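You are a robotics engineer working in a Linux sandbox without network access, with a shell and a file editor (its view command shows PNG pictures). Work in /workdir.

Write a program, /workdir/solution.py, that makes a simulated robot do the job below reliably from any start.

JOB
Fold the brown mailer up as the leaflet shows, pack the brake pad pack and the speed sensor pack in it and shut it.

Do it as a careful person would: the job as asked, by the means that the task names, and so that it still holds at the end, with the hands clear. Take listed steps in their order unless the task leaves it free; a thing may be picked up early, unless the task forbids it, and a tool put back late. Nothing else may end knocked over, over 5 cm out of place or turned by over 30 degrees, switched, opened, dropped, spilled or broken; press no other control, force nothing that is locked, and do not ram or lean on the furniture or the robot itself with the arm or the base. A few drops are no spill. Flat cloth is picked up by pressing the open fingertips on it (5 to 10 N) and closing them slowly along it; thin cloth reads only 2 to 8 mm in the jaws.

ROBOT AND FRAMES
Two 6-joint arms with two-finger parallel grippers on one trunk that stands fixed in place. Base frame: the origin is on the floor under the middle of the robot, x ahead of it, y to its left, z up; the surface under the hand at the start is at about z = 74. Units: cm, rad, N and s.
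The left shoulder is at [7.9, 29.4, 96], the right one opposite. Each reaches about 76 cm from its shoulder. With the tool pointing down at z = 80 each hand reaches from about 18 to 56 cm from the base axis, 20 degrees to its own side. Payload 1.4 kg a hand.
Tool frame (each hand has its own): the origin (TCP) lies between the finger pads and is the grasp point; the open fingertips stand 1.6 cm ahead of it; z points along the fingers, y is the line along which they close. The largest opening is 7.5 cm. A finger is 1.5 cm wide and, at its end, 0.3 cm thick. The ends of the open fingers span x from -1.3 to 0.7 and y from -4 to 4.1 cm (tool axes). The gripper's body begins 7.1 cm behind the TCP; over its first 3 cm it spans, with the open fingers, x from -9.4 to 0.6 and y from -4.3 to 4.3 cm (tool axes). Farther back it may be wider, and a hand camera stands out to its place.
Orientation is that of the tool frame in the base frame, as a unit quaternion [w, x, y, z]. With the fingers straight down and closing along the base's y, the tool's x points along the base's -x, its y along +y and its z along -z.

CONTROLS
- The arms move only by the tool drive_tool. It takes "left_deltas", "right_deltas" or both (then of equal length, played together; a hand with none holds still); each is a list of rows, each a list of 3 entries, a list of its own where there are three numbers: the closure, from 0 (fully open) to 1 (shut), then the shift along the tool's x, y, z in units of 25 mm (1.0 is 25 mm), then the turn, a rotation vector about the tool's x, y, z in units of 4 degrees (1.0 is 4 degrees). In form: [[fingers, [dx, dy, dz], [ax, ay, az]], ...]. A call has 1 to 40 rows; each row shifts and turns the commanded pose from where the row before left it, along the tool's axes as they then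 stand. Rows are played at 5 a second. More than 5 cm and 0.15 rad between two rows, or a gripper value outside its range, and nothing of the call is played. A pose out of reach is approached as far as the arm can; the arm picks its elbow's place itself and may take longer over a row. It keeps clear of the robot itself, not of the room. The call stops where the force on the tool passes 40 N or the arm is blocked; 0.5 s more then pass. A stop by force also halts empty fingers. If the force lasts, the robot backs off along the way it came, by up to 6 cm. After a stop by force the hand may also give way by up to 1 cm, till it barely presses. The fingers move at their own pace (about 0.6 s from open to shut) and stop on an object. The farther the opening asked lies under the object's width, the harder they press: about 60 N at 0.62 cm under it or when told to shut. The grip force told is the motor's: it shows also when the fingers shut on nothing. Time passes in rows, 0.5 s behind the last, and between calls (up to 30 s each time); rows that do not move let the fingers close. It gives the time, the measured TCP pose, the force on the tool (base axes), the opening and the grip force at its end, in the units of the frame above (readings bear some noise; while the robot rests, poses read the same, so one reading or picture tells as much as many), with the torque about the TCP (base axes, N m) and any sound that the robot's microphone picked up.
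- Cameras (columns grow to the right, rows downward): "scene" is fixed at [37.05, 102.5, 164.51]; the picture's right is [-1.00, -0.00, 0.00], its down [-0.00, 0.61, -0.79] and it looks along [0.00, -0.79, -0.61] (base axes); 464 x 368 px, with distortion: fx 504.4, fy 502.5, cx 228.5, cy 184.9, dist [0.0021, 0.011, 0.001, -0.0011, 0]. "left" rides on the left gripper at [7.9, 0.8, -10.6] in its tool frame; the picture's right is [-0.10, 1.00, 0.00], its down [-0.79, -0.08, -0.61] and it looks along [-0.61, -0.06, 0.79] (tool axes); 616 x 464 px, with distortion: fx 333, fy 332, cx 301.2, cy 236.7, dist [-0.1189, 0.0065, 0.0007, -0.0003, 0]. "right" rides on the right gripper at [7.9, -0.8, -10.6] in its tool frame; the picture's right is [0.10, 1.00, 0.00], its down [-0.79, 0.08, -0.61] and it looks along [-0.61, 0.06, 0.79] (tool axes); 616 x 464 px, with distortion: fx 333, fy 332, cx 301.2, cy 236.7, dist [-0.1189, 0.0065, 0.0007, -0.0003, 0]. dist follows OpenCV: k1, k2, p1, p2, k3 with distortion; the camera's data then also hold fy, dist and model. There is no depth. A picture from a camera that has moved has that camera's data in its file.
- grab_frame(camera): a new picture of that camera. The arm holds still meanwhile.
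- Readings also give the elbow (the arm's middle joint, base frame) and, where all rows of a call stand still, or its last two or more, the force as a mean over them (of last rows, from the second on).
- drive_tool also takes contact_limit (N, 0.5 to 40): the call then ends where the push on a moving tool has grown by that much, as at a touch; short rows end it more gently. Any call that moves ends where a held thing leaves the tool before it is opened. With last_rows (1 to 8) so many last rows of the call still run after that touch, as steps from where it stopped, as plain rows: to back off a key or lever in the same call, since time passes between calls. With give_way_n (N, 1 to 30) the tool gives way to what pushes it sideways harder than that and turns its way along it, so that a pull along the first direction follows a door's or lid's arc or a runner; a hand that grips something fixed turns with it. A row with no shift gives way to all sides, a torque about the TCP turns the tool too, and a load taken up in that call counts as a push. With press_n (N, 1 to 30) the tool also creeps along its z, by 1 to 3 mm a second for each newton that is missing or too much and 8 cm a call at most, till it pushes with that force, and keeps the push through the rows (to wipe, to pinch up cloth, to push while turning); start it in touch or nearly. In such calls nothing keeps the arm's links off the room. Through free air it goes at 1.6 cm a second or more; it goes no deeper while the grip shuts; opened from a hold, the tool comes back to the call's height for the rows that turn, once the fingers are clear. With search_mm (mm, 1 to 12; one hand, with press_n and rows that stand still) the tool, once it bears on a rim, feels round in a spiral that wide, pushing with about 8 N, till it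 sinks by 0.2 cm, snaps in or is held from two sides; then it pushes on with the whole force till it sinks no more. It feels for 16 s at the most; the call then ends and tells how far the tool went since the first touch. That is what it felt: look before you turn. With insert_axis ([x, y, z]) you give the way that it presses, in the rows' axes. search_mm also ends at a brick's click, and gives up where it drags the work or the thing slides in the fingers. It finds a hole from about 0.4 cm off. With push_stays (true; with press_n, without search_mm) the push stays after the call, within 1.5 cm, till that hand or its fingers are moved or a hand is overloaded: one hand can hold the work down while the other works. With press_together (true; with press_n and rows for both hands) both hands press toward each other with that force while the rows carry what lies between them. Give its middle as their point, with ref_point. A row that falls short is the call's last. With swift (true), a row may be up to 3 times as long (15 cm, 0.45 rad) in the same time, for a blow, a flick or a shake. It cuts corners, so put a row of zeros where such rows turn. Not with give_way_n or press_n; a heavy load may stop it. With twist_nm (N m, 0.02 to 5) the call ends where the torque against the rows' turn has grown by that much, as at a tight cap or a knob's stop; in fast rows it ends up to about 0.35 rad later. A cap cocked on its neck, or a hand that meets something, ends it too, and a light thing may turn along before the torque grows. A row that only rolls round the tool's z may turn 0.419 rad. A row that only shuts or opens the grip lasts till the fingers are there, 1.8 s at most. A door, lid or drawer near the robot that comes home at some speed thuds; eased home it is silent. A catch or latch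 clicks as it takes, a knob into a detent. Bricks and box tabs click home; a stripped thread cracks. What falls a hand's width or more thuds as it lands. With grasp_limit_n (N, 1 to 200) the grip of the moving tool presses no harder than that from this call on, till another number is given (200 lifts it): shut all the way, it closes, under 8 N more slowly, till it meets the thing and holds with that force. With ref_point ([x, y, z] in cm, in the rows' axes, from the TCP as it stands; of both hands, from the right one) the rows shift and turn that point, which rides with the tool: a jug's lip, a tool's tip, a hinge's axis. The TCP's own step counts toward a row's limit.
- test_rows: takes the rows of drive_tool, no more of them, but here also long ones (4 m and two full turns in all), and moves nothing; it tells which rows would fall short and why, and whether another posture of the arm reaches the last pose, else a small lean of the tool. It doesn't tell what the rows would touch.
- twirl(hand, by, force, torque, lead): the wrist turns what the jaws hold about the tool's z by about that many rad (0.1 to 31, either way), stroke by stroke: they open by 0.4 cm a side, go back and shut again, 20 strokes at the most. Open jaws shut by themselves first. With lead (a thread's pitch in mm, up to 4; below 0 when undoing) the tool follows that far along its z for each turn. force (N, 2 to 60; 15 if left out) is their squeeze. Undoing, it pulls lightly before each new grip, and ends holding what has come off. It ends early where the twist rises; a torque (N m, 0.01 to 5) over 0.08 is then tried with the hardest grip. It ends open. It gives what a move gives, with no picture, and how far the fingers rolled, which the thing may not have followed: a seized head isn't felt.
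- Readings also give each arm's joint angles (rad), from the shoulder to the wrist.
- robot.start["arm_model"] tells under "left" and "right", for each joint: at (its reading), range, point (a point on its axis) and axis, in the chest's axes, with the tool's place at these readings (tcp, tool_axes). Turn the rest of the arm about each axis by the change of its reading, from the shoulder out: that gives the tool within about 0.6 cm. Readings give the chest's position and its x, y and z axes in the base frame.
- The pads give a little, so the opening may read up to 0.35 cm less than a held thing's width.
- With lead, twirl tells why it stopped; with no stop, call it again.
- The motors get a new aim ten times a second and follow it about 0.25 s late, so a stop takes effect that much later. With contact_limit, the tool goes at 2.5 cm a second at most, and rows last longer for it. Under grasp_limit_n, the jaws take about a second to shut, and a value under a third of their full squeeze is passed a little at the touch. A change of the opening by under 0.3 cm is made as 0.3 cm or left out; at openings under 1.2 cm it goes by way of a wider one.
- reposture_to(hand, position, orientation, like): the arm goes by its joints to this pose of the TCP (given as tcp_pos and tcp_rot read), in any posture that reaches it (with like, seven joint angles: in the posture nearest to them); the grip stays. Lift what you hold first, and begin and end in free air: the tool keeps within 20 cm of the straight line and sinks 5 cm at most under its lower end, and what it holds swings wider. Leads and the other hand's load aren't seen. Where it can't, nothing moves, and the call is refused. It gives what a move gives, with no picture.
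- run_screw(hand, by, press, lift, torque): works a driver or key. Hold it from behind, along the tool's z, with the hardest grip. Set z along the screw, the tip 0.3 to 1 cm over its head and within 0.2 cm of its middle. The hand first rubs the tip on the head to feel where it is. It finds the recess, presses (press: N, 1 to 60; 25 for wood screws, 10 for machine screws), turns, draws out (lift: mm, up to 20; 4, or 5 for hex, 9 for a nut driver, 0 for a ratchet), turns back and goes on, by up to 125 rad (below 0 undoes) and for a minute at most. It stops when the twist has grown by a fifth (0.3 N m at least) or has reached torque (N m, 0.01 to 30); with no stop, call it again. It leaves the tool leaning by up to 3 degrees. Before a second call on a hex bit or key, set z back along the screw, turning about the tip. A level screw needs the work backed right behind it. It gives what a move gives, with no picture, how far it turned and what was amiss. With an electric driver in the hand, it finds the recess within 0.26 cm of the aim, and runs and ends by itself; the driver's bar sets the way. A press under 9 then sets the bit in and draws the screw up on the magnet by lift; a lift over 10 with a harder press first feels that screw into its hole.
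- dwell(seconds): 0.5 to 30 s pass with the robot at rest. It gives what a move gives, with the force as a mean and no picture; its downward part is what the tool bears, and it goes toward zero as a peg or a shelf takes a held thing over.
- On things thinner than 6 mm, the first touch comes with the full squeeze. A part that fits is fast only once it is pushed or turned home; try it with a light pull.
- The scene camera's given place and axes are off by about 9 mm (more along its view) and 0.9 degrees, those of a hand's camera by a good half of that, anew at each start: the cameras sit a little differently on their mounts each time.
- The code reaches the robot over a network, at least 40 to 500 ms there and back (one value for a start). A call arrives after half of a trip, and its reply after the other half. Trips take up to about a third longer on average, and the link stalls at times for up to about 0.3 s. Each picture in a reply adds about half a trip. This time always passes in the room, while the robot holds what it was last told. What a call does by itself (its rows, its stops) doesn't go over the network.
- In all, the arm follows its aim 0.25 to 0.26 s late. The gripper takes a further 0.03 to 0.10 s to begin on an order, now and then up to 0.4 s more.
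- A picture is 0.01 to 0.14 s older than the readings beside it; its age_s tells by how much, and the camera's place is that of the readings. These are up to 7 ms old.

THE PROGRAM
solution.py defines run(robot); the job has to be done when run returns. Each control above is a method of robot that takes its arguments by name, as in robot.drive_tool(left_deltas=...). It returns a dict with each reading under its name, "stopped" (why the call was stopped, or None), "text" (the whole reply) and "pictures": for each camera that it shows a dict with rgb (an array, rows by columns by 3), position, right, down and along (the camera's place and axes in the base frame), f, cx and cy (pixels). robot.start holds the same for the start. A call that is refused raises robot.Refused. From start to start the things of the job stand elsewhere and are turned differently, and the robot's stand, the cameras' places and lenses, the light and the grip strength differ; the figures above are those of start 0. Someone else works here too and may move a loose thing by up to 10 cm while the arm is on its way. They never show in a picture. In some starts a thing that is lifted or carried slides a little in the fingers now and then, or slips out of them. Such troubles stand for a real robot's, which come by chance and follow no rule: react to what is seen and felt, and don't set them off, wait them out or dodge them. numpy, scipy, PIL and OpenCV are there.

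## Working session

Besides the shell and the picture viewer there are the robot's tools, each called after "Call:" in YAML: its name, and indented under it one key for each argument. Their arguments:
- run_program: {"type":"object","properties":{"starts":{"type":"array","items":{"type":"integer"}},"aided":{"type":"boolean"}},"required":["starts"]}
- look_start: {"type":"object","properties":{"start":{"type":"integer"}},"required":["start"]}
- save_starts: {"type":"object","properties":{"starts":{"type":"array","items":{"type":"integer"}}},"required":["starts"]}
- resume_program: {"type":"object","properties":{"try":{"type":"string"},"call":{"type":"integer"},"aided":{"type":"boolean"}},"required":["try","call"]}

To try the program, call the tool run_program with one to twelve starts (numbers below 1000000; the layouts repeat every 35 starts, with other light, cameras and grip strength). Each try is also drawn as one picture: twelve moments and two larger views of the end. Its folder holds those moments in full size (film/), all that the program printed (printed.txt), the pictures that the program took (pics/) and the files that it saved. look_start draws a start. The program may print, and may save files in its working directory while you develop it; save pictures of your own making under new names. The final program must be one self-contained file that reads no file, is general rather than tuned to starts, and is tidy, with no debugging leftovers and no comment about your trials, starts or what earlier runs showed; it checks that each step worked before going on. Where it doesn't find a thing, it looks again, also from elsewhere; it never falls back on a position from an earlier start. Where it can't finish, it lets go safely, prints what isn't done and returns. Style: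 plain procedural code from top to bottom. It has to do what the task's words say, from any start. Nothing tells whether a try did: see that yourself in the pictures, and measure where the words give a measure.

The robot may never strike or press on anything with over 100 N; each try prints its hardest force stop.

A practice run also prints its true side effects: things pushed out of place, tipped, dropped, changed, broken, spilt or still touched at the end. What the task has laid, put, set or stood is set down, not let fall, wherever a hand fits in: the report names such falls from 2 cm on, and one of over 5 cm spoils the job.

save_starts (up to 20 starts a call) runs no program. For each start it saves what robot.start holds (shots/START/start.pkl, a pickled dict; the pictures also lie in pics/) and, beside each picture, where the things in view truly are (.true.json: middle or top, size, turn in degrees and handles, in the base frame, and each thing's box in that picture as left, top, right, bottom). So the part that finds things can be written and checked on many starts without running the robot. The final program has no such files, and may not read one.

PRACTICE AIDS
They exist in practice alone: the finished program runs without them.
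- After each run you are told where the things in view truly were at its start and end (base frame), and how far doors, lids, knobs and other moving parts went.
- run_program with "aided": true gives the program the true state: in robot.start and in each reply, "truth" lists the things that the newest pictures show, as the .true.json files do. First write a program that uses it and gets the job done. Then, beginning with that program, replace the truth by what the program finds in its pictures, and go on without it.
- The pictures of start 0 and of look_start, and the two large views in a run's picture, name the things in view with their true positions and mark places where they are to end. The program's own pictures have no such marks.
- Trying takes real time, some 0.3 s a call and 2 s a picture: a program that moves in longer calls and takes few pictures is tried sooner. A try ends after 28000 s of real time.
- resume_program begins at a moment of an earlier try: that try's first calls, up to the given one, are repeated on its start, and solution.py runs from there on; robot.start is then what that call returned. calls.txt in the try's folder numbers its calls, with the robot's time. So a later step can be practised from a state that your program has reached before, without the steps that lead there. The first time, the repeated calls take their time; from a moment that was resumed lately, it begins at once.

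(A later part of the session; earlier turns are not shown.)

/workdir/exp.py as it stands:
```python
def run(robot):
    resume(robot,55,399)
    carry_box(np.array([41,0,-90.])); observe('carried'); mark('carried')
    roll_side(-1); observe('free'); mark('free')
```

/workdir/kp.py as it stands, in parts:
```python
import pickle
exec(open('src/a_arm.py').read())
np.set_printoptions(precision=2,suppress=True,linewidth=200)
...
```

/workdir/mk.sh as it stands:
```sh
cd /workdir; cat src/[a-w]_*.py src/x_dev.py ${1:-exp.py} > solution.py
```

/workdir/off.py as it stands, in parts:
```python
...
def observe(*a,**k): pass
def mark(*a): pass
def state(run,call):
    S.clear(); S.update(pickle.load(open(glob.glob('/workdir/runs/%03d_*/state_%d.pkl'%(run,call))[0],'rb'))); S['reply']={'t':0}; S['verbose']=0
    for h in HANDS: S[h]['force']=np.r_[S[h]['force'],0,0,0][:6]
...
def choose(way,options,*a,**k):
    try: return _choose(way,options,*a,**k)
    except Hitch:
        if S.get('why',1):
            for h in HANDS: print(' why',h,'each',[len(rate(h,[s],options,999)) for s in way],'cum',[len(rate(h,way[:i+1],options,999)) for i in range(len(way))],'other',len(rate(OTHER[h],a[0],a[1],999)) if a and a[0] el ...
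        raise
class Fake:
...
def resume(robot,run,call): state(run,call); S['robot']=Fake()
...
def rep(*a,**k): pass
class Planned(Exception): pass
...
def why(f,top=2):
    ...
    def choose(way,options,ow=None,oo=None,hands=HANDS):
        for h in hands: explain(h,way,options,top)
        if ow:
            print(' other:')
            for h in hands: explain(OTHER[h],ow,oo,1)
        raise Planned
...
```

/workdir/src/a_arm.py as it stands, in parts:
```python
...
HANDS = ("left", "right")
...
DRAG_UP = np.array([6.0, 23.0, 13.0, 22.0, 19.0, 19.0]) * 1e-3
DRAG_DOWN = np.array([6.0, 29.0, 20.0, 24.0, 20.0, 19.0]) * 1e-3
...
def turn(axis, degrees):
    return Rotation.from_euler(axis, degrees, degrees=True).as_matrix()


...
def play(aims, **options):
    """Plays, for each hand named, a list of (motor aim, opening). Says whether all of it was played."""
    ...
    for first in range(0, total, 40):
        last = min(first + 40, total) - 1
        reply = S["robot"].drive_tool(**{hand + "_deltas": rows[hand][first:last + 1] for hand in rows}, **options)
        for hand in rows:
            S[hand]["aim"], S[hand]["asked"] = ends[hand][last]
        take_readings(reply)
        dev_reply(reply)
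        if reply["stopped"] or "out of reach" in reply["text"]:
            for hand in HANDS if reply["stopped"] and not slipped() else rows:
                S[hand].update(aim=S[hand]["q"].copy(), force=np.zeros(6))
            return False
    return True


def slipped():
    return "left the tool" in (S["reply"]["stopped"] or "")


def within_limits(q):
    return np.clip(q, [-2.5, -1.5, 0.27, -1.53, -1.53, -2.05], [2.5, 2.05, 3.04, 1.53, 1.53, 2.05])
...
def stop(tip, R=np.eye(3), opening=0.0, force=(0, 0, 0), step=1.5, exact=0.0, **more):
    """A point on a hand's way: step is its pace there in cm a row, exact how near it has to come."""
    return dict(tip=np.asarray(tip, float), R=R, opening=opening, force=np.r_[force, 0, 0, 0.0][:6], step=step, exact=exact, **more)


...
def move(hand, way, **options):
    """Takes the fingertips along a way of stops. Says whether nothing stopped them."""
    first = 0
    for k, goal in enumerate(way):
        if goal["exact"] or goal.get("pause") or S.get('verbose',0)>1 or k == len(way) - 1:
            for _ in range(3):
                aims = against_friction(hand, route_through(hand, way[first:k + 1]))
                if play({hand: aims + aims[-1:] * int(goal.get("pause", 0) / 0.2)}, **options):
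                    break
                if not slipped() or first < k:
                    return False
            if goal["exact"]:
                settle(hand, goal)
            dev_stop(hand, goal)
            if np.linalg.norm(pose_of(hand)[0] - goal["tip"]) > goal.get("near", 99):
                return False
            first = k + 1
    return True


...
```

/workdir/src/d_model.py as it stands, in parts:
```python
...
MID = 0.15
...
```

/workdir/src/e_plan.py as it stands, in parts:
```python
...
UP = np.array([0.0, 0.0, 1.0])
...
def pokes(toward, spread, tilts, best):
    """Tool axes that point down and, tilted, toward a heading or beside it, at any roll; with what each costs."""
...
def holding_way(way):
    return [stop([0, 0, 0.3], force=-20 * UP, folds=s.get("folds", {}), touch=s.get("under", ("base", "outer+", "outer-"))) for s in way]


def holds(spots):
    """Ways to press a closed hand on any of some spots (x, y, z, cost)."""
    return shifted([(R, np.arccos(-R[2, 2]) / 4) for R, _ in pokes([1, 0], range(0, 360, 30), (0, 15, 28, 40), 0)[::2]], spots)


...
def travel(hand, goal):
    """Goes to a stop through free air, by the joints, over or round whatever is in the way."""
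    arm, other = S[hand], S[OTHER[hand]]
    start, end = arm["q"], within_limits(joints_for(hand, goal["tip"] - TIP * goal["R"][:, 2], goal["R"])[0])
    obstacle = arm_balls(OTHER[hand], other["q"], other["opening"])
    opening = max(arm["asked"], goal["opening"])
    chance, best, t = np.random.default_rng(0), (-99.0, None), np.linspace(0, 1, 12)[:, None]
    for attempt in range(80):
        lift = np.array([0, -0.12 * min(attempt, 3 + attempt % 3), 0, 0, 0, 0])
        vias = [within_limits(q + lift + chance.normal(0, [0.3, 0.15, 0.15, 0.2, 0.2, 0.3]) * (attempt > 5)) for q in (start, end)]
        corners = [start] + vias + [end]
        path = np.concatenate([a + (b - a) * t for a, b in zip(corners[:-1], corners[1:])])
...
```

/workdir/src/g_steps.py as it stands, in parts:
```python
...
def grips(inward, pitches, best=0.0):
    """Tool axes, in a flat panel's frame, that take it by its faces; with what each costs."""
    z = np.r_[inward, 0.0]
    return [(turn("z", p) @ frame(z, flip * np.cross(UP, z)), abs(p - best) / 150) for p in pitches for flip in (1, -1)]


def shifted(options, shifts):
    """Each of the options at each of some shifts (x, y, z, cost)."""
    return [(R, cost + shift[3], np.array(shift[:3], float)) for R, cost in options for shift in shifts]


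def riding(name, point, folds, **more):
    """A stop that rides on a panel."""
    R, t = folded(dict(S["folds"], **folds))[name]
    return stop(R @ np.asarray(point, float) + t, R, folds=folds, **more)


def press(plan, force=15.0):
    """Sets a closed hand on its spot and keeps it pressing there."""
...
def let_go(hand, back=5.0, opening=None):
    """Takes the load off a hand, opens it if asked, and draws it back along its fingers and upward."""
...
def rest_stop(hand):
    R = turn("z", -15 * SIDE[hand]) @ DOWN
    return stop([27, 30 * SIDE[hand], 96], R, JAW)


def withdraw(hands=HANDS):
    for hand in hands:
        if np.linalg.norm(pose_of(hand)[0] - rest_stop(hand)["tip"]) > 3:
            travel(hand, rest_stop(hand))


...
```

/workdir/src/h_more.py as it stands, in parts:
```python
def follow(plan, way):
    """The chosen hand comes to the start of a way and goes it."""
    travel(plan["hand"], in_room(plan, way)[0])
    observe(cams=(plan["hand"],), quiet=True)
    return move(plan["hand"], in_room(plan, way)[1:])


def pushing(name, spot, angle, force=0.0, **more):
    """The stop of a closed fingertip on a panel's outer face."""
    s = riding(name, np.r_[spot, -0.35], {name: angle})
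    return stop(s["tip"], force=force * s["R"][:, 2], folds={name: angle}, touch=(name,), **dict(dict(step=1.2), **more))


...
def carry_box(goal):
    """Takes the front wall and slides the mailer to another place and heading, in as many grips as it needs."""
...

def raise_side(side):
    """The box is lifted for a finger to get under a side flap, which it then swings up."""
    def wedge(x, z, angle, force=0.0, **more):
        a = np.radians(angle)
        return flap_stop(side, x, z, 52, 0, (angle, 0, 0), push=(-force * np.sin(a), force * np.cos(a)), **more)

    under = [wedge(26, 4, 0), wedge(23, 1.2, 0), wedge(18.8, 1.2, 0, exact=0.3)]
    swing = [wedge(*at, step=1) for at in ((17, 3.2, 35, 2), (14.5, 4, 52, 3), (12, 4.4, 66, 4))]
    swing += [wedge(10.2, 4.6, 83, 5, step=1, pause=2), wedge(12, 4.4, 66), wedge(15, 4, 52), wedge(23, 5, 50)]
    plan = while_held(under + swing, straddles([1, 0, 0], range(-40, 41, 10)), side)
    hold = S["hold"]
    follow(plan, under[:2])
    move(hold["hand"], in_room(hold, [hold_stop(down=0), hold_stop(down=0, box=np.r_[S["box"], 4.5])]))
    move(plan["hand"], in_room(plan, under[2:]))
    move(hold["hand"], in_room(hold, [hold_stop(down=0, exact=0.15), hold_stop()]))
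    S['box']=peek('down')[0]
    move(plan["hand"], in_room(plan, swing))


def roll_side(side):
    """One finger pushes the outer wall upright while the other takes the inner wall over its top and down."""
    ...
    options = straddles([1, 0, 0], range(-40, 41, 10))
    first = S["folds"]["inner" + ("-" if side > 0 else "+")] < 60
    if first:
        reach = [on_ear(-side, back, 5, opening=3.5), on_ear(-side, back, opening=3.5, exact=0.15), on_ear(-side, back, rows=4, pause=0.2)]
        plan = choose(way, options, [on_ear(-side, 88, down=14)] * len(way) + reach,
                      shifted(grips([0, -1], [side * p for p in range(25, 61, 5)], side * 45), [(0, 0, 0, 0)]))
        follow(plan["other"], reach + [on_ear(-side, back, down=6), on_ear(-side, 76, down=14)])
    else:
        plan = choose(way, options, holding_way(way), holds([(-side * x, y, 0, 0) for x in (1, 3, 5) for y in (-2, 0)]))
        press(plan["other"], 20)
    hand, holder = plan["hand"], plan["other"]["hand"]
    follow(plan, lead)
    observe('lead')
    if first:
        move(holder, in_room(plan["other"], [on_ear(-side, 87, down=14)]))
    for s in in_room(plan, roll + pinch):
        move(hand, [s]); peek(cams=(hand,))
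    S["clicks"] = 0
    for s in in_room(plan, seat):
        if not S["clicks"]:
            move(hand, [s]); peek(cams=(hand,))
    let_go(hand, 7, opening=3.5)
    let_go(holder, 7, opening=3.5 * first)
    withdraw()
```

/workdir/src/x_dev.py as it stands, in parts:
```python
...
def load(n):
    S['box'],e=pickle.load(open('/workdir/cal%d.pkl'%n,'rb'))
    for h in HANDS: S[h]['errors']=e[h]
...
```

Call:
resume_program:
  try: "055_start0"
  call: 399
  aided: true

```text
start 0: the program crashed; ended at 606 s after 2 calls; force stops 0; side effects: none; picture: runs/056_start0/film.png
truly, at the start (base frame, cm): brown mailer middle [40.3, 8.5, 74.1], turned 168.0 degrees; brake pad pack middle [36.1, 30.3, 74.8], turned 172.0 degrees; brown mailer inside top [40.3, 8.1, 74.3], turned 168.0 degrees; speed sensor pack middle [41.0, -34.0, 74.8], turned -33.0 degrees; brown mailer lid middle [36.9, -8.1, 74.1], turned to -0.0 degrees (shut 90.0, open 0.0); brown mailer right lid wing middle [26.8, -6.1, 74.1], turned to 0.0 degrees (shut 90.0, open 0.0); brown mailer tuck flap middle [35.3, -16.0, 74.1], turned to -0.0 degrees (shut 90.0, open 0.0); brown mailer back wall middle [38.6, 0.1, 74.1], turned to -0.0 degrees (shut 90.0, open 0.0); brown mailer right front ear middle [30.8, 19.0, 74.1], turned to -0.0 degrees (shut 90.0, open 0.0); brown mailer right back ear middle [27.4, 2.5, 74.1], turned to 0.0 degrees (shut 90.0, open 0.0); brown mailer front wall middle [42.1, 16.8, 74.1], turned to 0.0 degrees (shut 90.0, open 0.0); brown mailer left lid wing middle [47.0, -10.3, 74.1], turned to 0.0 degrees (shut 90.0, open 0.0); brown mailer right outer wall middle [28.3, 10.9, 74.1], turned to -0.0 degrees (shut 90.0, open 0.0); brown mailer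 right wall top middle [25.2, 11.6, 74.1], turned to -0.0 degrees (shut 90.0, open 0.0); brown mailer right inner wall middle [22.1, 12.2, 74.1], turned to 0.0 degrees (shut 90.0, open 0.0); brown mailer left back ear middle [49.9, -2.1, 74.1], turned to 0.0 degrees (shut 90.0, open 0.0)
truly, at the end (base frame, cm): brown mailer middle [44.3, -1.2, 74.1], turned -84.0 degrees; brake pad pack middle [36.1, 30.3, 74.8], turned 172.0 degrees; brown mailer inside top [44.7, -1.2, 74.3], turned -84.0 degrees; speed sensor pack middle [41.0, -34.0, 74.8], turned -33.0 degrees; brown mailer left inner wall middle [42.7, 14.6, 80.8], turned to 0.9 degrees (shut 90.0, open 0.0); brown mailer left wall top middle [42.9, 12.4, 78.5], turned to 1.0 degrees (shut 90.0, open 0.0); brown mailer left front ear middle [40.2, 7.0, 77.0], turned to 97.8 degrees (shut 90.0, open 0.0); brown mailer left outer wall middle [43.1, 10.1, 76.2], turned to 44.4 degrees (shut 90.0, open 0.0); brown mailer left lid wing middle [49.3, 9.7, 85.5], turned to 0.6 degrees (shut 90.0, open 0.0); brown mailer right wall top middle [45.3, -10.2, 80.0], turned to 81.5 degrees (shut 90.0, open 0.0); brown mailer left back ear middle [46.6, 8.1, 77.0], turned to 88.2 degrees (shut 90.0, open 0.0); brown mailer right outer wall middle [45.3, -10.6, 77.1], turned to 89.6 degrees (shut 90.0, open 0.0); brown mailer right inner wall middle [45.2, -9.8, 77.2], turned to 97.7 degrees (shut 90.0, open 0.0); brown mailer right lid wing middle [51.5, -10.9, 85.5], turned to -0.4 degrees (shut 90.0, open 0.0); brown mailer front wall middle [38.6, -1.8, 77.0], turned to 88.0 degrees (shut 90.0, open 0.0); brown mailer right back ear middle [48.5, -9.9, 77.0], turned to 89.5 degrees (shut 90.0, open 0.0)
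truly, parts that move: brown mailer lid turns from 90 (shut) to 0 (open) degrees: -0 at the start, -0 to 0.2 on the way, 0.2 at the end; brown mailer right lid wing turns from 90 (shut) to 0 (open) degrees: 0 at the start, -0.4 to 0 on the way, -0.4 at the end; brown mailer tuck flap turns from 90 (shut) to 0 (open) degrees: -0 at the start, -0 to -0 on the way, -0 at the end; brown mailer back wall turns from 90 (shut) to 0 (open) degrees: -0 at the start, -0 to 89.7 on the way, 87.5 at the end; brown mailer right front ear turns from 90 (shut) to 0 (open) degrees: -0 at the start, -0 to 94.5 on the way, 89.5 at the end; brown mailer right back ear turns from 90 (shut) to 0 (open) degrees: 0 at the start, 0 to 91.5 on the way, 89.5 at the end; brown mailer front wall turns from 90 (shut) to 0 (open) degrees: 0 at the start, 0 to 88 on the way, 88 at the end; brown mailer left lid wing turns from 90 (shut) to 0 (open) degrees: 0 at the start, 0 to 0.6 on the way, 0.6 at the end
Traceback (most recent call last):
  File "solution.py", line 1137, in run
    move(h,in_room(plan,roll)); peek('a',cams=(h,)); rep(h); mark('a')
    ~~~~^^^^^^^^^^^^^^^^^^^^^^
  File "solution.py", line 247, in move
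    if play({hand: aims + aims[-1:] * int(goal.get("pause", 0) / 0.2)}, **options):
       ~~~~^^^^^^^^^^^^^^^^^^^^^^^^^^^^^^^^^^^^^^^^^^^^^^^^^^^^^^^^^^^^^^^^^^^^^^^
  File "solution.py", line 185, in play
    reply = S["robot"].drive_tool(**{hand + "_deltas": rows[hand][first:last + 1] for hand in rows}, **options)
  File "solution.py", line 1097, in call
    return getattr(s.r,name)(**k)
           ~~~~~~~~~~~~~~~~~^^^^^
Refused: row 8 steps farther than a row can; nothing moved
```

```bash
cd /workdir; python3 - <<'E'
p='src/h_more.py'; s=open(p).read()
s=s.replace('''        plan = choose(way, options, holding_way(way), holds([(-side * x, y, 0, 0) for x in (1, 3, 5) for y in (-2, 0)]))
        press(plan["other"], 20)
''','''        reach = [on_wall(-side, 6, opening=4), on_wall(-side, opening=4, exact=0.15), on_wall(-side, rows=4, pause=0.2)]
        plan = choose(way, options, [on_wall(-side, down=14)] * len(way) + reach, options)
        follow(plan["other"], reach + [on_wall(-side, down=14)])
''')
s=s.replace("let_go(holder, 7, opening=3.5 * first)","let_go(holder, 7, opening=3.5)")
s=s.replace('''def raise_side(side):''','''def on_wall(side, out=0.0, down=0.0, **more):
    names = [name + ("+" if side > 0 else "-") for name in ("outer", "top", "inner", "front ear", "back ear")]
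    return stop([8.98 * side, -0.5 * out, 3 + out], force=[0, 0, -down, 0, -0.02 * side * down, 0], grip=names, sway=0.03, **more)


def raise_side(side):''')
open(p,'w').write(s)
E
python3 off.py && sh mk.sh
```

```text
t0 plan left 1.00 tilt90 az90 x[-1.  0.  0.] 
t18 plan left 0.68 tilt30 az90 x[ 0.  -0.9 -0.5] | other [0. 0. 0.] tilt40 az90 x[ 0.  -0.8 -0.6]
dry ok 0.4s cpu
```

Call:
resume_program:
  try: "055_start0"
  call: 399
  aided: true

```text
start 0: the program crashed; ended at 606 s after 1 calls; force stops 0; side effects: none; picture: runs/057_start0/film.png
truly, at the start (base frame, cm): brown mailer middle [40.3, 8.5, 74.1], turned 168.0 degrees; brake pad pack middle [36.1, 30.3, 74.8], turned 172.0 degrees; brown mailer inside top [40.3, 8.1, 74.3], turned 168.0 degrees; speed sensor pack middle [41.0, -34.0, 74.8], turned -33.0 degrees; brown mailer lid middle [36.9, -8.1, 74.1], turned to -0.0 degrees (shut 90.0, open 0.0); brown mailer right lid wing middle [26.8, -6.1, 74.1], turned to 0.0 degrees (shut 90.0, open 0.0); brown mailer tuck flap middle [35.3, -16.0, 74.1], turned to -0.0 degrees (shut 90.0, open 0.0); brown mailer back wall middle [38.6, 0.1, 74.1], turned to -0.0 degrees (shut 90.0, open 0.0); brown mailer right front ear middle [30.8, 19.0, 74.1], turned to -0.0 degrees (shut 90.0, open 0.0); brown mailer right back ear middle [27.4, 2.5, 74.1], turned to 0.0 degrees (shut 90.0, open 0.0); brown mailer front wall middle [42.1, 16.8, 74.1], turned to 0.0 degrees (shut 90.0, open 0.0); brown mailer left lid wing middle [47.0, -10.3, 74.1], turned to 0.0 degrees (shut 90.0, open 0.0); brown mailer right outer wall middle [28.3, 10.9, 74.1], turned to -0.0 degrees (shut 90.0, open 0.0); brown mailer right wall top middle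 [25.2, 11.6, 74.1], turned to -0.0 degrees (shut 90.0, open 0.0); brown mailer right inner wall middle [22.1, 12.2, 74.1], turned to 0.0 degrees (shut 90.0, open 0.0); brown mailer left back ear middle [49.9, -2.1, 74.1], turned to 0.0 degrees (shut 90.0, open 0.0)
truly, at the end (base frame, cm): brown mailer middle [44.3, -1.2, 74.1], turned -84.0 degrees; brake pad pack middle [36.1, 30.3, 74.8], turned 172.0 degrees; brown mailer inside top [44.7, -1.2, 74.3], turned -84.0 degrees; speed sensor pack middle [41.0, -34.0, 74.8], turned -33.0 degrees; brown mailer left inner wall middle [42.7, 14.6, 80.8], turned to 0.9 degrees (shut 90.0, open 0.0); brown mailer left wall top middle [42.9, 12.4, 78.5], turned to 1.0 degrees (shut 90.0, open 0.0); brown mailer right wall top middle [45.3, -10.2, 80.0], turned to 81.5 degrees (shut 90.0, open 0.0); brown mailer left lid wing middle [49.3, 9.7, 85.5], turned to 0.6 degrees (shut 90.0, open 0.0); brown mailer left front ear middle [40.2, 7.0, 77.0], turned to 97.8 degrees (shut 90.0, open 0.0); brown mailer left outer wall middle [43.1, 10.1, 76.2], turned to 44.4 degrees (shut 90.0, open 0.0); brown mailer right lid wing middle [51.5, -10.9, 85.5], turned to -0.4 degrees (shut 90.0, open 0.0); brown mailer right outer wall middle [45.3, -10.6, 77.1], turned to 89.6 degrees (shut 90.0, open 0.0); brown mailer right inner wall middle [45.2, -9.8, 77.2], turned to 97.7 degrees (shut 90.0, open 0.0); brown mailer left back ear middle [46.6, 8.1, 77.0], turned to 88.2 degrees (shut 90.0, open 0.0); brown mailer right back ear middle [48.5, -9.9, 77.0], turned to 89.5 degrees (shut 90.0, open 0.0); brown mailer front wall middle [38.6, -1.8, 77.0], turned to 88.0 degrees (shut 90.0, open 0.0)
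truly, parts that move: brown mailer lid turns from 90 (shut) to 0 (open) degrees: -0 at the start, -0 to -0 on the way, -0 at the end; brown mailer right lid wing turns from 90 (shut) to 0 (open) degrees: 0 at the start, -0.4 to 0 on the way, -0.4 at the end; brown mailer tuck flap turns from 90 (shut) to 0 (open) degrees: -0 at the start, -0 to -0 on the way, -0 at the end; brown mailer back wall turns from 90 (shut) to 0 (open) degrees: -0 at the start, -0 to -0 on the way, -0 at the end; brown mailer right front ear turns from 90 (shut) to 0 (open) degrees: -0 at the start, -0 to -0 on the way, -0 at the end; brown mailer right back ear turns from 90 (shut) to 0 (open) degrees: 0 at the start, 0 to 89.5 on the way, 89.5 at the end; brown mailer front wall turns from 90 (shut) to 0 (open) degrees: 0 at the start, 0 to 88 on the way, 88 at the end; brown mailer left lid wing turns from 90 (shut) to 0 (open) degrees: 0 at the start, 0 to 0.6 on the way, 0.6 at the end
t604 plan left 1.00 tilt90 az90 x[-1.  0.  0.] 
t606 STOP  ["ached as far as the arm can: row 4 (row 4: the arm would meet the robot's body; short by 0.3 cm and 0.122 rad)"]
Traceback (most recent call last):
  File "solution.py", line 1139, in run
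    carry_box(np.array([41,0,-90.])); observe('carried'); mark('carried')
    ~~~~~~~~~^^^^^^^^^^^^^^^^^^^^^^^
  File "solution.py", line 912, in carry_box
    follow(plan, way)
    ~~~~~~^^^^^^^^^^^
  File "solution.py", line 854, in follow
    travel(plan["hand"], in_room(plan, way)[0])
    ~~~~~~^^^^^^^^^^^^^^^^^^^^^^^^^^^^^^^^^^^^^
  File "solution.py", line 714, in travel
    raise Hitch("the %s arm was stopped on its way" % hand)
<run_path>.Hitch: the left arm was stopped on its way
```

```bash
cd /workdir; python3 - <<'E'
import pickle,numpy as np
for r,c in ((54,348),(54,383),(54,400),(55,371),(55,385),(55,399)):
    import glob
    S=pickle.load(open(glob.glob('runs/%03d_*/state_%d.pkl'%(r,c))[0],'rb'))
    print(r,c,[((S[h]['aim']-S[h]['q'])*1e3).round().astype(int) for h in ('left','right')], S['left']['q'].round(2))
E
```

```text
54 348 [array([ -5,  79,  63, 166, -30, -70]), array([ 13, -19,   3,  17, -13, -18])] [-0.7   0.55  2.26 -0.39  0.54  0.55]
54 383 [array([-2,  0,  0,  0,  0, -3]), array([-13,  84,  40, -50,   9,  19])] [-0.7   0.55  2.26 -0.42  0.56  0.56]
54 400 [array([  6, -13,  14,   1,   1,  18]), array([ -6,  16, -19,  14,  16,  16])] [-0.06 -0.04  1.87  1.33  0.   -0.18]
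55 371 [array([ -1,  74,  54, 191, -46, -67]), array([-4, 22, 11, 67,  4, 27])] [-0.7   0.56  2.26 -0.41  0.56  0.55]
55 385 [array([ -3,  79,  58, 208, -49, -81]), array([-5, 35, 27, 58, 11, 13])] [-0.7   0.55  2.26 -0.43  0.56  0.56]
55 399 [array([-177,  337, -374,  311,  252,   31]), array([ -3,  14, -24,  19,  12,   8])] [ 0.14 -0.44  2.26  1.02 -0.3  -0.24]
```

```bash
cd /workdir; python3 - <<'E'
p='src/a_arm.py'; s=open(p).read()
s=s.replace('''            for hand in HANDS if reply["stopped"] and not slipped() else rows:
                S[hand].update(aim=S[hand]["q"].copy(), force=np.zeros(6))
            return False''','''            idle = {hand: [(S[hand]["aim"], S[hand]["asked"])] for hand in HANDS if hand not in rows and S[hand]["force"].any()}
            S["slipped"] = "left the tool" in (reply["stopped"] or "")
            for hand in HANDS if reply["stopped"] else rows:
                S[hand].update(aim=S[hand]["q"].copy(), force=S[hand]["force"] * (S["slipped"] and hand in idle))
            if S["slipped"] and idle:
                play(idle)
            return False''')
s=s.replace('''def slipped():
    return "left the tool" in (S["reply"]["stopped"] or "")


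''','')
s=s.replace('if not slipped() or first < k:','if not S["slipped"] or first < k:')
open(p,'w').write(s)
p='src/e_plan.py'; s=open(p).read()
s=s.replace('''    start, end = arm["q"], within''','''    if np.abs(arm["aim"] - arm["q"]).max() > 0.06 and not arm["force"].any():
        arm["aim"] = arm["q"] + np.clip(arm["aim"] - arm["q"], -0.5 * DRAG_DOWN, 0.5 * DRAG_UP)
    start, end = arm["q"], within''')
open(p,'w').write(s)
E
cat > exp.py <<'E'
def run(robot):
    resume(robot,55,399)
    for h in HANDS: travel(h,rest_stop(h)); rep(h)
    carry_box(np.array([41,0,-90.])); observe('carried'); mark('carried')
    roll_side(-1); observe('free'); mark('free')
E
python3 off.py && sh mk.sh
```

```text
t3 plan left 1.00 tilt90 az90 x[-1.  0.  0.] 
t18 plan left 0.68 tilt30 az90 x[ 0.  -0.9 -0.5] | other [0. 0. 0.] tilt40 az90 x[ 0.  -0.8 -0.6]
dry ok 0.3s cpu
```

Call:
resume_program:
  try: "055_start0"
  call: 399
  aided: true

```text
start 0: the program ran to its end; ended at 713 s after 96 calls; force stops 0; side effects: none; picture: runs/058_start0/film.png
truly, at the start (base frame, cm): brown mailer middle [40.3, 8.5, 74.1], turned 168.0 degrees; brake pad pack middle [36.1, 30.3, 74.8], turned 172.0 degrees; brown mailer inside top [40.3, 8.1, 74.3], turned 168.0 degrees; speed sensor pack middle [41.0, -34.0, 74.8], turned -33.0 degrees; brown mailer lid middle [36.9, -8.1, 74.1], turned to -0.0 degrees (shut 90.0, open 0.0); brown mailer right lid wing middle [26.8, -6.1, 74.1], turned to 0.0 degrees (shut 90.0, open 0.0); brown mailer tuck flap middle [35.3, -16.0, 74.1], turned to -0.0 degrees (shut 90.0, open 0.0); brown mailer back wall middle [38.6, 0.1, 74.1], turned to -0.0 degrees (shut 90.0, open 0.0); brown mailer right front ear middle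 [30.8, 19.0, 74.1], turned to -0.0 degrees (shut 90.0, open 0.0); brown mailer right back ear middle [27.4, 2.5, 74.1], turned to 0.0 degrees (shut 90.0, open 0.0); brown mailer front wall middle [42.1, 16.8, 74.1], turned to 0.0 degrees (shut 90.0, open 0.0); brown mailer left lid wing middle [47.0, -10.3, 74.1], turned to 0.0 degrees (shut 90.0, open 0.0); brown mailer right outer wall middle [28.3, 10.9, 74.1], turned to -0.0 degrees (shut 90.0, open 0.0); brown mailer right wall top middle [25.2, 11.6, 74.1], turned to -0.0 degrees (shut 90.0, open 0.0); brown mailer right inner wall middle [22.1, 12.2, 74.1], turned to 0.0 degrees (shut 90.0, open 0.0); brown mailer left back ear middle [49.9, -2.1, 74.1], turned to 0.0 degrees (shut 90.0, open 0.0)
truly, at the end (base frame, cm): brown mailer middle [40.9, -1.4, 74.1], turned -93.0 degrees; brake pad pack middle [36.1, 30.3, 74.8], turned 172.0 degrees; brown mailer inside top [41.3, -1.4, 74.3], turned -93.0 degrees; speed sensor pack middle [41.0, -34.0, 74.8], turned -33.0 degrees; brown mailer right lid wing middle [46.2, -12.0, 85.5], turned to -0.4 degrees (shut 90.0, open 0.0); brown mailer right wall top middle [40.5, -10.4, 80.0], turned to 82.6 degrees (shut 90.0, open 0.0); brown mailer left lid wing middle [47.1, 8.7, 85.5], turned to 0.5 degrees (shut 90.0, open 0.0); brown mailer left wall top middle [41.3, 7.6, 80.0], turned to 82.1 degrees (shut 90.0, open 0.0); brown mailer right outer wall middle [40.5, -10.7, 77.1], turned to 89.6 degrees (shut 90.0, open 0.0); brown mailer right inner wall middle [40.5, -10.0, 77.2], turned to 96.6 degrees (shut 90.0, open 0.0); brown mailer left outer wall middle [41.3, 7.9, 77.1], turned to 89.6 degrees (shut 90.0, open 0.0); brown mailer left inner wall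 middle [41.3, 7.2, 77.2], turned to 97.1 degrees (shut 90.0, open 0.0); brown mailer tuck flap middle [46.7, -1.7, 93.5], turned to 0.0 degrees (shut 90.0, open 0.0); brown mailer front wall middle [35.2, -1.1, 77.0], turned to 89.3 degrees (shut 90.0, open 0.0); brown mailer lid middle [46.7, -1.7, 85.4], turned to 0.5 degrees (shut 90.0, open 0.0); brown mailer back wall middle [46.6, -1.7, 77.1], turned to 89.2 degrees (shut 90.0, open 0.0)
truly, parts that move: brown mailer lid turns from 90 (shut) to 0 (open) degrees: -0 at the start, -0 to 0.5 on the way, 0.5 at the end; brown mailer right lid wing turns from 90 (shut) to 0 (open) degrees: 0 at the start, -0.4 to 0 on the way, -0.4 at the end; brown mailer tuck flap turns from 90 (shut) to 0 (open) degrees: -0 at the start, -0 to -0 on the way, 0 at the end; brown mailer back wall turns from 90 (shut) to 0 (open) degrees: -0 at the start, -0 to 89.2 on the way, 89.2 at the end; brown mailer right front ear turns from 90 (shut) to 0 (open) degrees: -0 at the start, -0 to 90 on the way, 89.5 at the end; brown mailer right back ear turns from 90 (shut) to 0 (open) degrees: 0 at the start, 0 to 89.6 on the way, 89.5 at the end; brown mailer front wall turns from 90 (shut) to 0 (open) degrees: 0 at the start, 0 to 89.3 on the way, 89.3 at the end; brown mailer left lid wing turns from 90 (shut) to 0 (open) degrees: 0 at the start, 0 to 0.6 on the way, 0.5 at the end
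t606  l tip [-32.66 -13.99  22.55] pull [ -3  41 -11  15  29  32] F [-3.23 -5.9  -4.2 ] op 7.5
t607  r tip [ 26.95 -20.09  22.03] pull [ 12 -22 -24 -16 -20 -17] F [ 1.51  0.04 -4.3 ] op 7.5
t607 plan left 1.00 tilt90 az90 x[-1.  0.  0.] 
t620   TRUE  [ 40.82  -0.08 268.69] e0.08 
t625   TRUE carried [ 40.82  -0.08 268.7 ] e0.08 front?=88 back?=88 fe+=90 be+=90 outer+=90 top+=82 inner+=98 fe-=98 be-=88 outer-=44
t625 MARK carried call 415
t625 plan left 0.68 tilt30 az90 x[ 0.  -0.9 -0.5] | other [0. 0. 0.] tilt40 az90 x[ 0.  -0.8 -0.6]
t646   TRUE lead [ 40.8   -0.7  268.03] e0.27 front=88 back?=88 lid?=2 fe+=90 be+=90 outer+=90 top+=82 inner+=98 fe-=98 be-=90 outer-=90 top-=9 inner-=8
t652   TRUE  [ 40.86  -0.65 267.92] e0.10 top-=28 inner-=11
t656   TRUE  [ 41.14  -1.02 266.62] e0.09 be-=97 top-=43
t662   TRUE  [ 41.13  -1.25 266.61] e0.10 back?=89 top-=57 inner-=9
t667   TRUE  [ 41.11  -1.32 266.51] e0.11 top-=75 inner-=7
t672   TRUE  [ 41.13  -1.38 266.57] e0.08 fe-=96 be-=94 top-=96 inner-=16
t674 STOP stopped in row 4 (left hand): the held thing left the tool; the commanded p []
t680   TRUE  [ 41.13  -1.41 266.56] e0.07 fe-=93 top-=99 inner-=50
t681   TRUE  [ 41.07  -1.45 266.48] e0.17 be-=92 inner-=59
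t683   TRUE  [ 41.03  -1.49 266.39] e0.37 fe-=90 be-=90 top-=88 inner-=76
t686 STOP stopped in row 5 (left hand): the held thing left the tool; the commanded p []
t686 HEARD click, click
t688   TRUE  [ 40.96  -1.4  266.78] e0.18 top-=80 inner-=99
t690   TRUE  [ 40.97  -1.4  266.82] e0.16 
t692   TRUE  [ 41.    -1.36 266.82] e0.09 
t694   TRUE  [ 41.    -1.38 266.85] e0.08 
t696   TRUE  [ 41.    -1.38 266.85] e0.08 
t712   TRUE free [ 40.91  -1.41 267.44] e0.07 front=89 back=89 fe+=90 be+?=90 outer+=90 top+=83 inner+=97 fe-=90 be-=90 outer-=90 top-=82 inner-=97
t712 MARK free call 495
```

```bash
cd /workdir; cat > src/i_lid.py <<'E'


def on_lid(out=0.0, down=0.0, **more):
    return riding("lid", [0, 20.8 + out, MID], {}, force=-down * UP, grip=("lid", "tuck"), sway=0.03, **more)


def fold_wing(side):
    name = "wing" + ("+" if side > 0 else "-")
    now = S["folds"][name]

    def at(angle, force=0.0, **more):
        s = pushing(name, [11.4 * side, 17.6], angle, force * (0.3 + angle / 230))
        return dict(s, R=turn("z", -side * 0.3 * (angle - 90)), sway=0.03, **more)

    behind, away = at(now - 34, folds={}, touch=()), np.array([side, 0.3, 0.3])
    way = [dict(behind, tip=behind["tip"] + d * away) for d in (6, 3, 0)] + [at(a, 4.0) for a in np.linspace(now + 10, 158, 7)]
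    way[3]["grip"] = way[4]["grip"] = (name,)
    way[-1]["pause"] = 2.0
    way += [at(125), at(100), at(76, folds={name: 90})]
    way.append(dict(way[-1], tip=way[-1]["tip"] + [5 * side, 0, 1]))
    reach = [on_lid(8, opening=5), on_lid(opening=5, exact=0.2), on_lid(rows=4, pause=0.2), on_lid(down=8)]
    plan = choose(way, pokes([-side, 0], range(-60, 61, 20), (35, 50, 65, 80), 55), [dict(reach[-1], folds=s.get("folds", {})) for s in way] + reach,
                  shifted(grips([0, -1], range(-50, 51, 10)), [(-side * x, 0, 0, abs(x - 3) / 20) for x in (1, 3, 5)]))
    follow(plan["other"], reach)
    follow(plan, way)
    S["folds"][name] = 90
    let_go(plan["other"]["hand"], 8, opening=5)
    withdraw()


def on_tuck(lid, tuck, out=0.0, down=0.0, **more):
    return riding("tuck", [0, 24.0 + out, MID], {"lid": lid, "tuck": tuck}, force=-down * UP, grip=("tuck", "lid"), sway=0.03, **more)


def crease_tuck():
    lid, tuck = S["folds"]["lid"], S["folds"]["tuck"]
    way = [on_tuck(lid, tuck, 6, opening=5), on_tuck(lid, tuck, opening=5, exact=0.2), on_tuck(lid, tuck, rows=4, pause=0.2)]
    way += [on_tuck(a, b, down=6) for a, b in ((0, 10), (-2, 35), (-4, 60), (-6, 85), (-8, 108))]
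    way[-1]["pause"] = 1.0
    way += [on_tuck(-4, 85, down=4), on_tuck(0, 58), on_tuck(0, 58, opening=4, pause=0.2), on_tuck(0, 58, 6, opening=4)]
    plan = choose(way, shifted(grips([0, -1], range(-50, 51, 10)), [(x, 0, 0, abs(x) / 20) for x in (-4, -2, 0, 2, 4)]))
    follow(plan, way)
    S["folds"]["tuck"] = 58
E
cat > t.py <<'E'
from off import *
for x in (35,38,41):
    state(58,495); S['robot']=Fake(); S['box']=np.array([x,0,-90.]); print(x)
    why(lambda: fold_wing(1),1)
    S['folds'].update({'wing+':90,'wing-':90})
    why(crease_tuck,1)
E
python3 t.py 2>&1 | cut -c1-260
```

```text
35
 right 1.67 tilt50 az140 x[-0.6 -0.8 -0. ] | 2:1.9 wing+/fing; 5:1.9 touched/table; 9:1.7 lid/fing
 other:
 right 0.65 tilt90 az-110 x[ 0.9 -0.3  0. ] | 0:0.6 touched/table; 1:0.6 touched/table; 2:0.6 touched/table; 3:0.6 touched/table; 4:0.6 touched/table; 5:0.6 touched/table; 6:0.6 touched/table; 7:0.6 touched/table; 8:0.6 touched/table; 9:0.6 touched/table; 10:0
 left 1.02 tilt90 az-60 x[-0.9 -0.5  0. ] | 0:1.0 wing-/fing; 1:1.0 wing-/fing; 2:1.0 wing-/fing; 3:1.0 wing-/fing; 4:1.0 wing-/fing; 5:1.0 wing-/fing; 6:1.0 wing-/fing; 7:1.0 wing-/fing; 8:1.0 wing-/fing; 9:1.0 wing-/fing; 10:1.0 wing-/fing; 11:1.0 wing-/fing
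38
 right 1.78 tilt65 az140 x[-0.6 -0.8 -0. ] | 2:1.9 wing+/fing; 9:1.8 lid/fing
 other:
 right 0.19 tilt90 az-120 x[ 0.9 -0.5  0. ] | 0:0.2 touched/table; 1:0.2 touched/table; 2:0.2 touched/table; 3:0.2 touched/table; 4:0.2 touched/table; 5:0.2 touched/table; 6:0.2 touched/table; 7:0.2 touched/table; 8:0.2 touched/table; 9:0.2 touched/table; 10:0
 left 1.02 tilt90 az-60 x[-0.9 -0.5  0. ] | 0:1.0 wing-/fing; 1:1.0 wing-/fing; 2:1.0 wing-/fing; 3:1.0 wing-/fing; 4:1.0 wing-/fing; 5:1.0 wing-/fing; 6:1.0 wing-/fing; 7:1.0 wing-/fing; 8:1.0 wing-/fing; 9:1.0 wing-/fing; 10:1.0 wing-/fing; 11:1.0 wing-/fing
 left -1.85 tilt90 az-40 x[0.6 0.8 0. ] | 0:joint-1.0 q[ 0.6 -0.8  2.2]; 1:-1.4 touched/table; 2:-1.4 touched/table; 3:-1.4 touched/table; 4:-1.4 touched/table; 5:-1.4 wing-/body; 6:-1.4 wing-/body; 7:-1.9 wing-/body; 8:-1.4 wing-/body; 9:-1.4 wing-/body; 10:-
 right -1.85 tilt90 az-140 x[-0.6  0.8  0. ] | 0:joint-1.0 q[ 0.6  0.8 -2.2]; 1:-1.4 touched/table; 2:-1.4 touched/table; 3:-1.4 touched/table; 4:-1.4 touched/table; 5:-1.4 wing+/body; 6:-1.4 wing+/body; 7:-1.9 wing+/body; 8:-1.4 wing+/body; 9:-1.4 wing+/body;
41
 right 1.78 tilt65 az140 x[-0.6 -0.8 -0. ] | 2:1.9 wing+/fing; 9:1.8 lid/fing
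 other:
 right -0.08 tilt90 az-120 x[ 0.9 -0.5  0. ] | 0:0.2 touched/table; 1:0.2 touched/table; 2:0.2 touched/table; 3:0.2 touched/table; 4:0.2 touched/table; 5:0.2 touched/table; 6:0.2 touched/table; 7:0.2 touched/table; 8:0.2 touched/table; 9:0.2 touched/table; 10:
 left 1.02 tilt90 az-60 x[-0.9 -0.5  0. ] | 0:1.0 wing-/fing; 1:1.0 wing-/fing; 2:1.0 wing-/fing; 3:1.0 wing-/fing; 4:1.0 wing-/fing; 5:1.0 wing-/fing; 6:1.0 wing-/fing; 7:1.0 wing-/fing; 8:1.0 wing-/fing; 9:1.0 wing-/fing; 10:1.0 wing-/fing; 11:1.0 wing-/fing
 left -1.46 tilt90 az-60 x[-0.9 -0.5  0. ] | 0:joint-1.3 q[ 1.6 -0.4 -0.9]; 7:joint-1.5 q[-1.7  0.4 -1.7]
 right -1.46 tilt90 az-120 x[ 0.9 -0.5  0. ] | 0:joint-1.3 q[1.6 0.4 0.9]; 7:joint-1.5 q[-1.7 -0.4  1.7]
```

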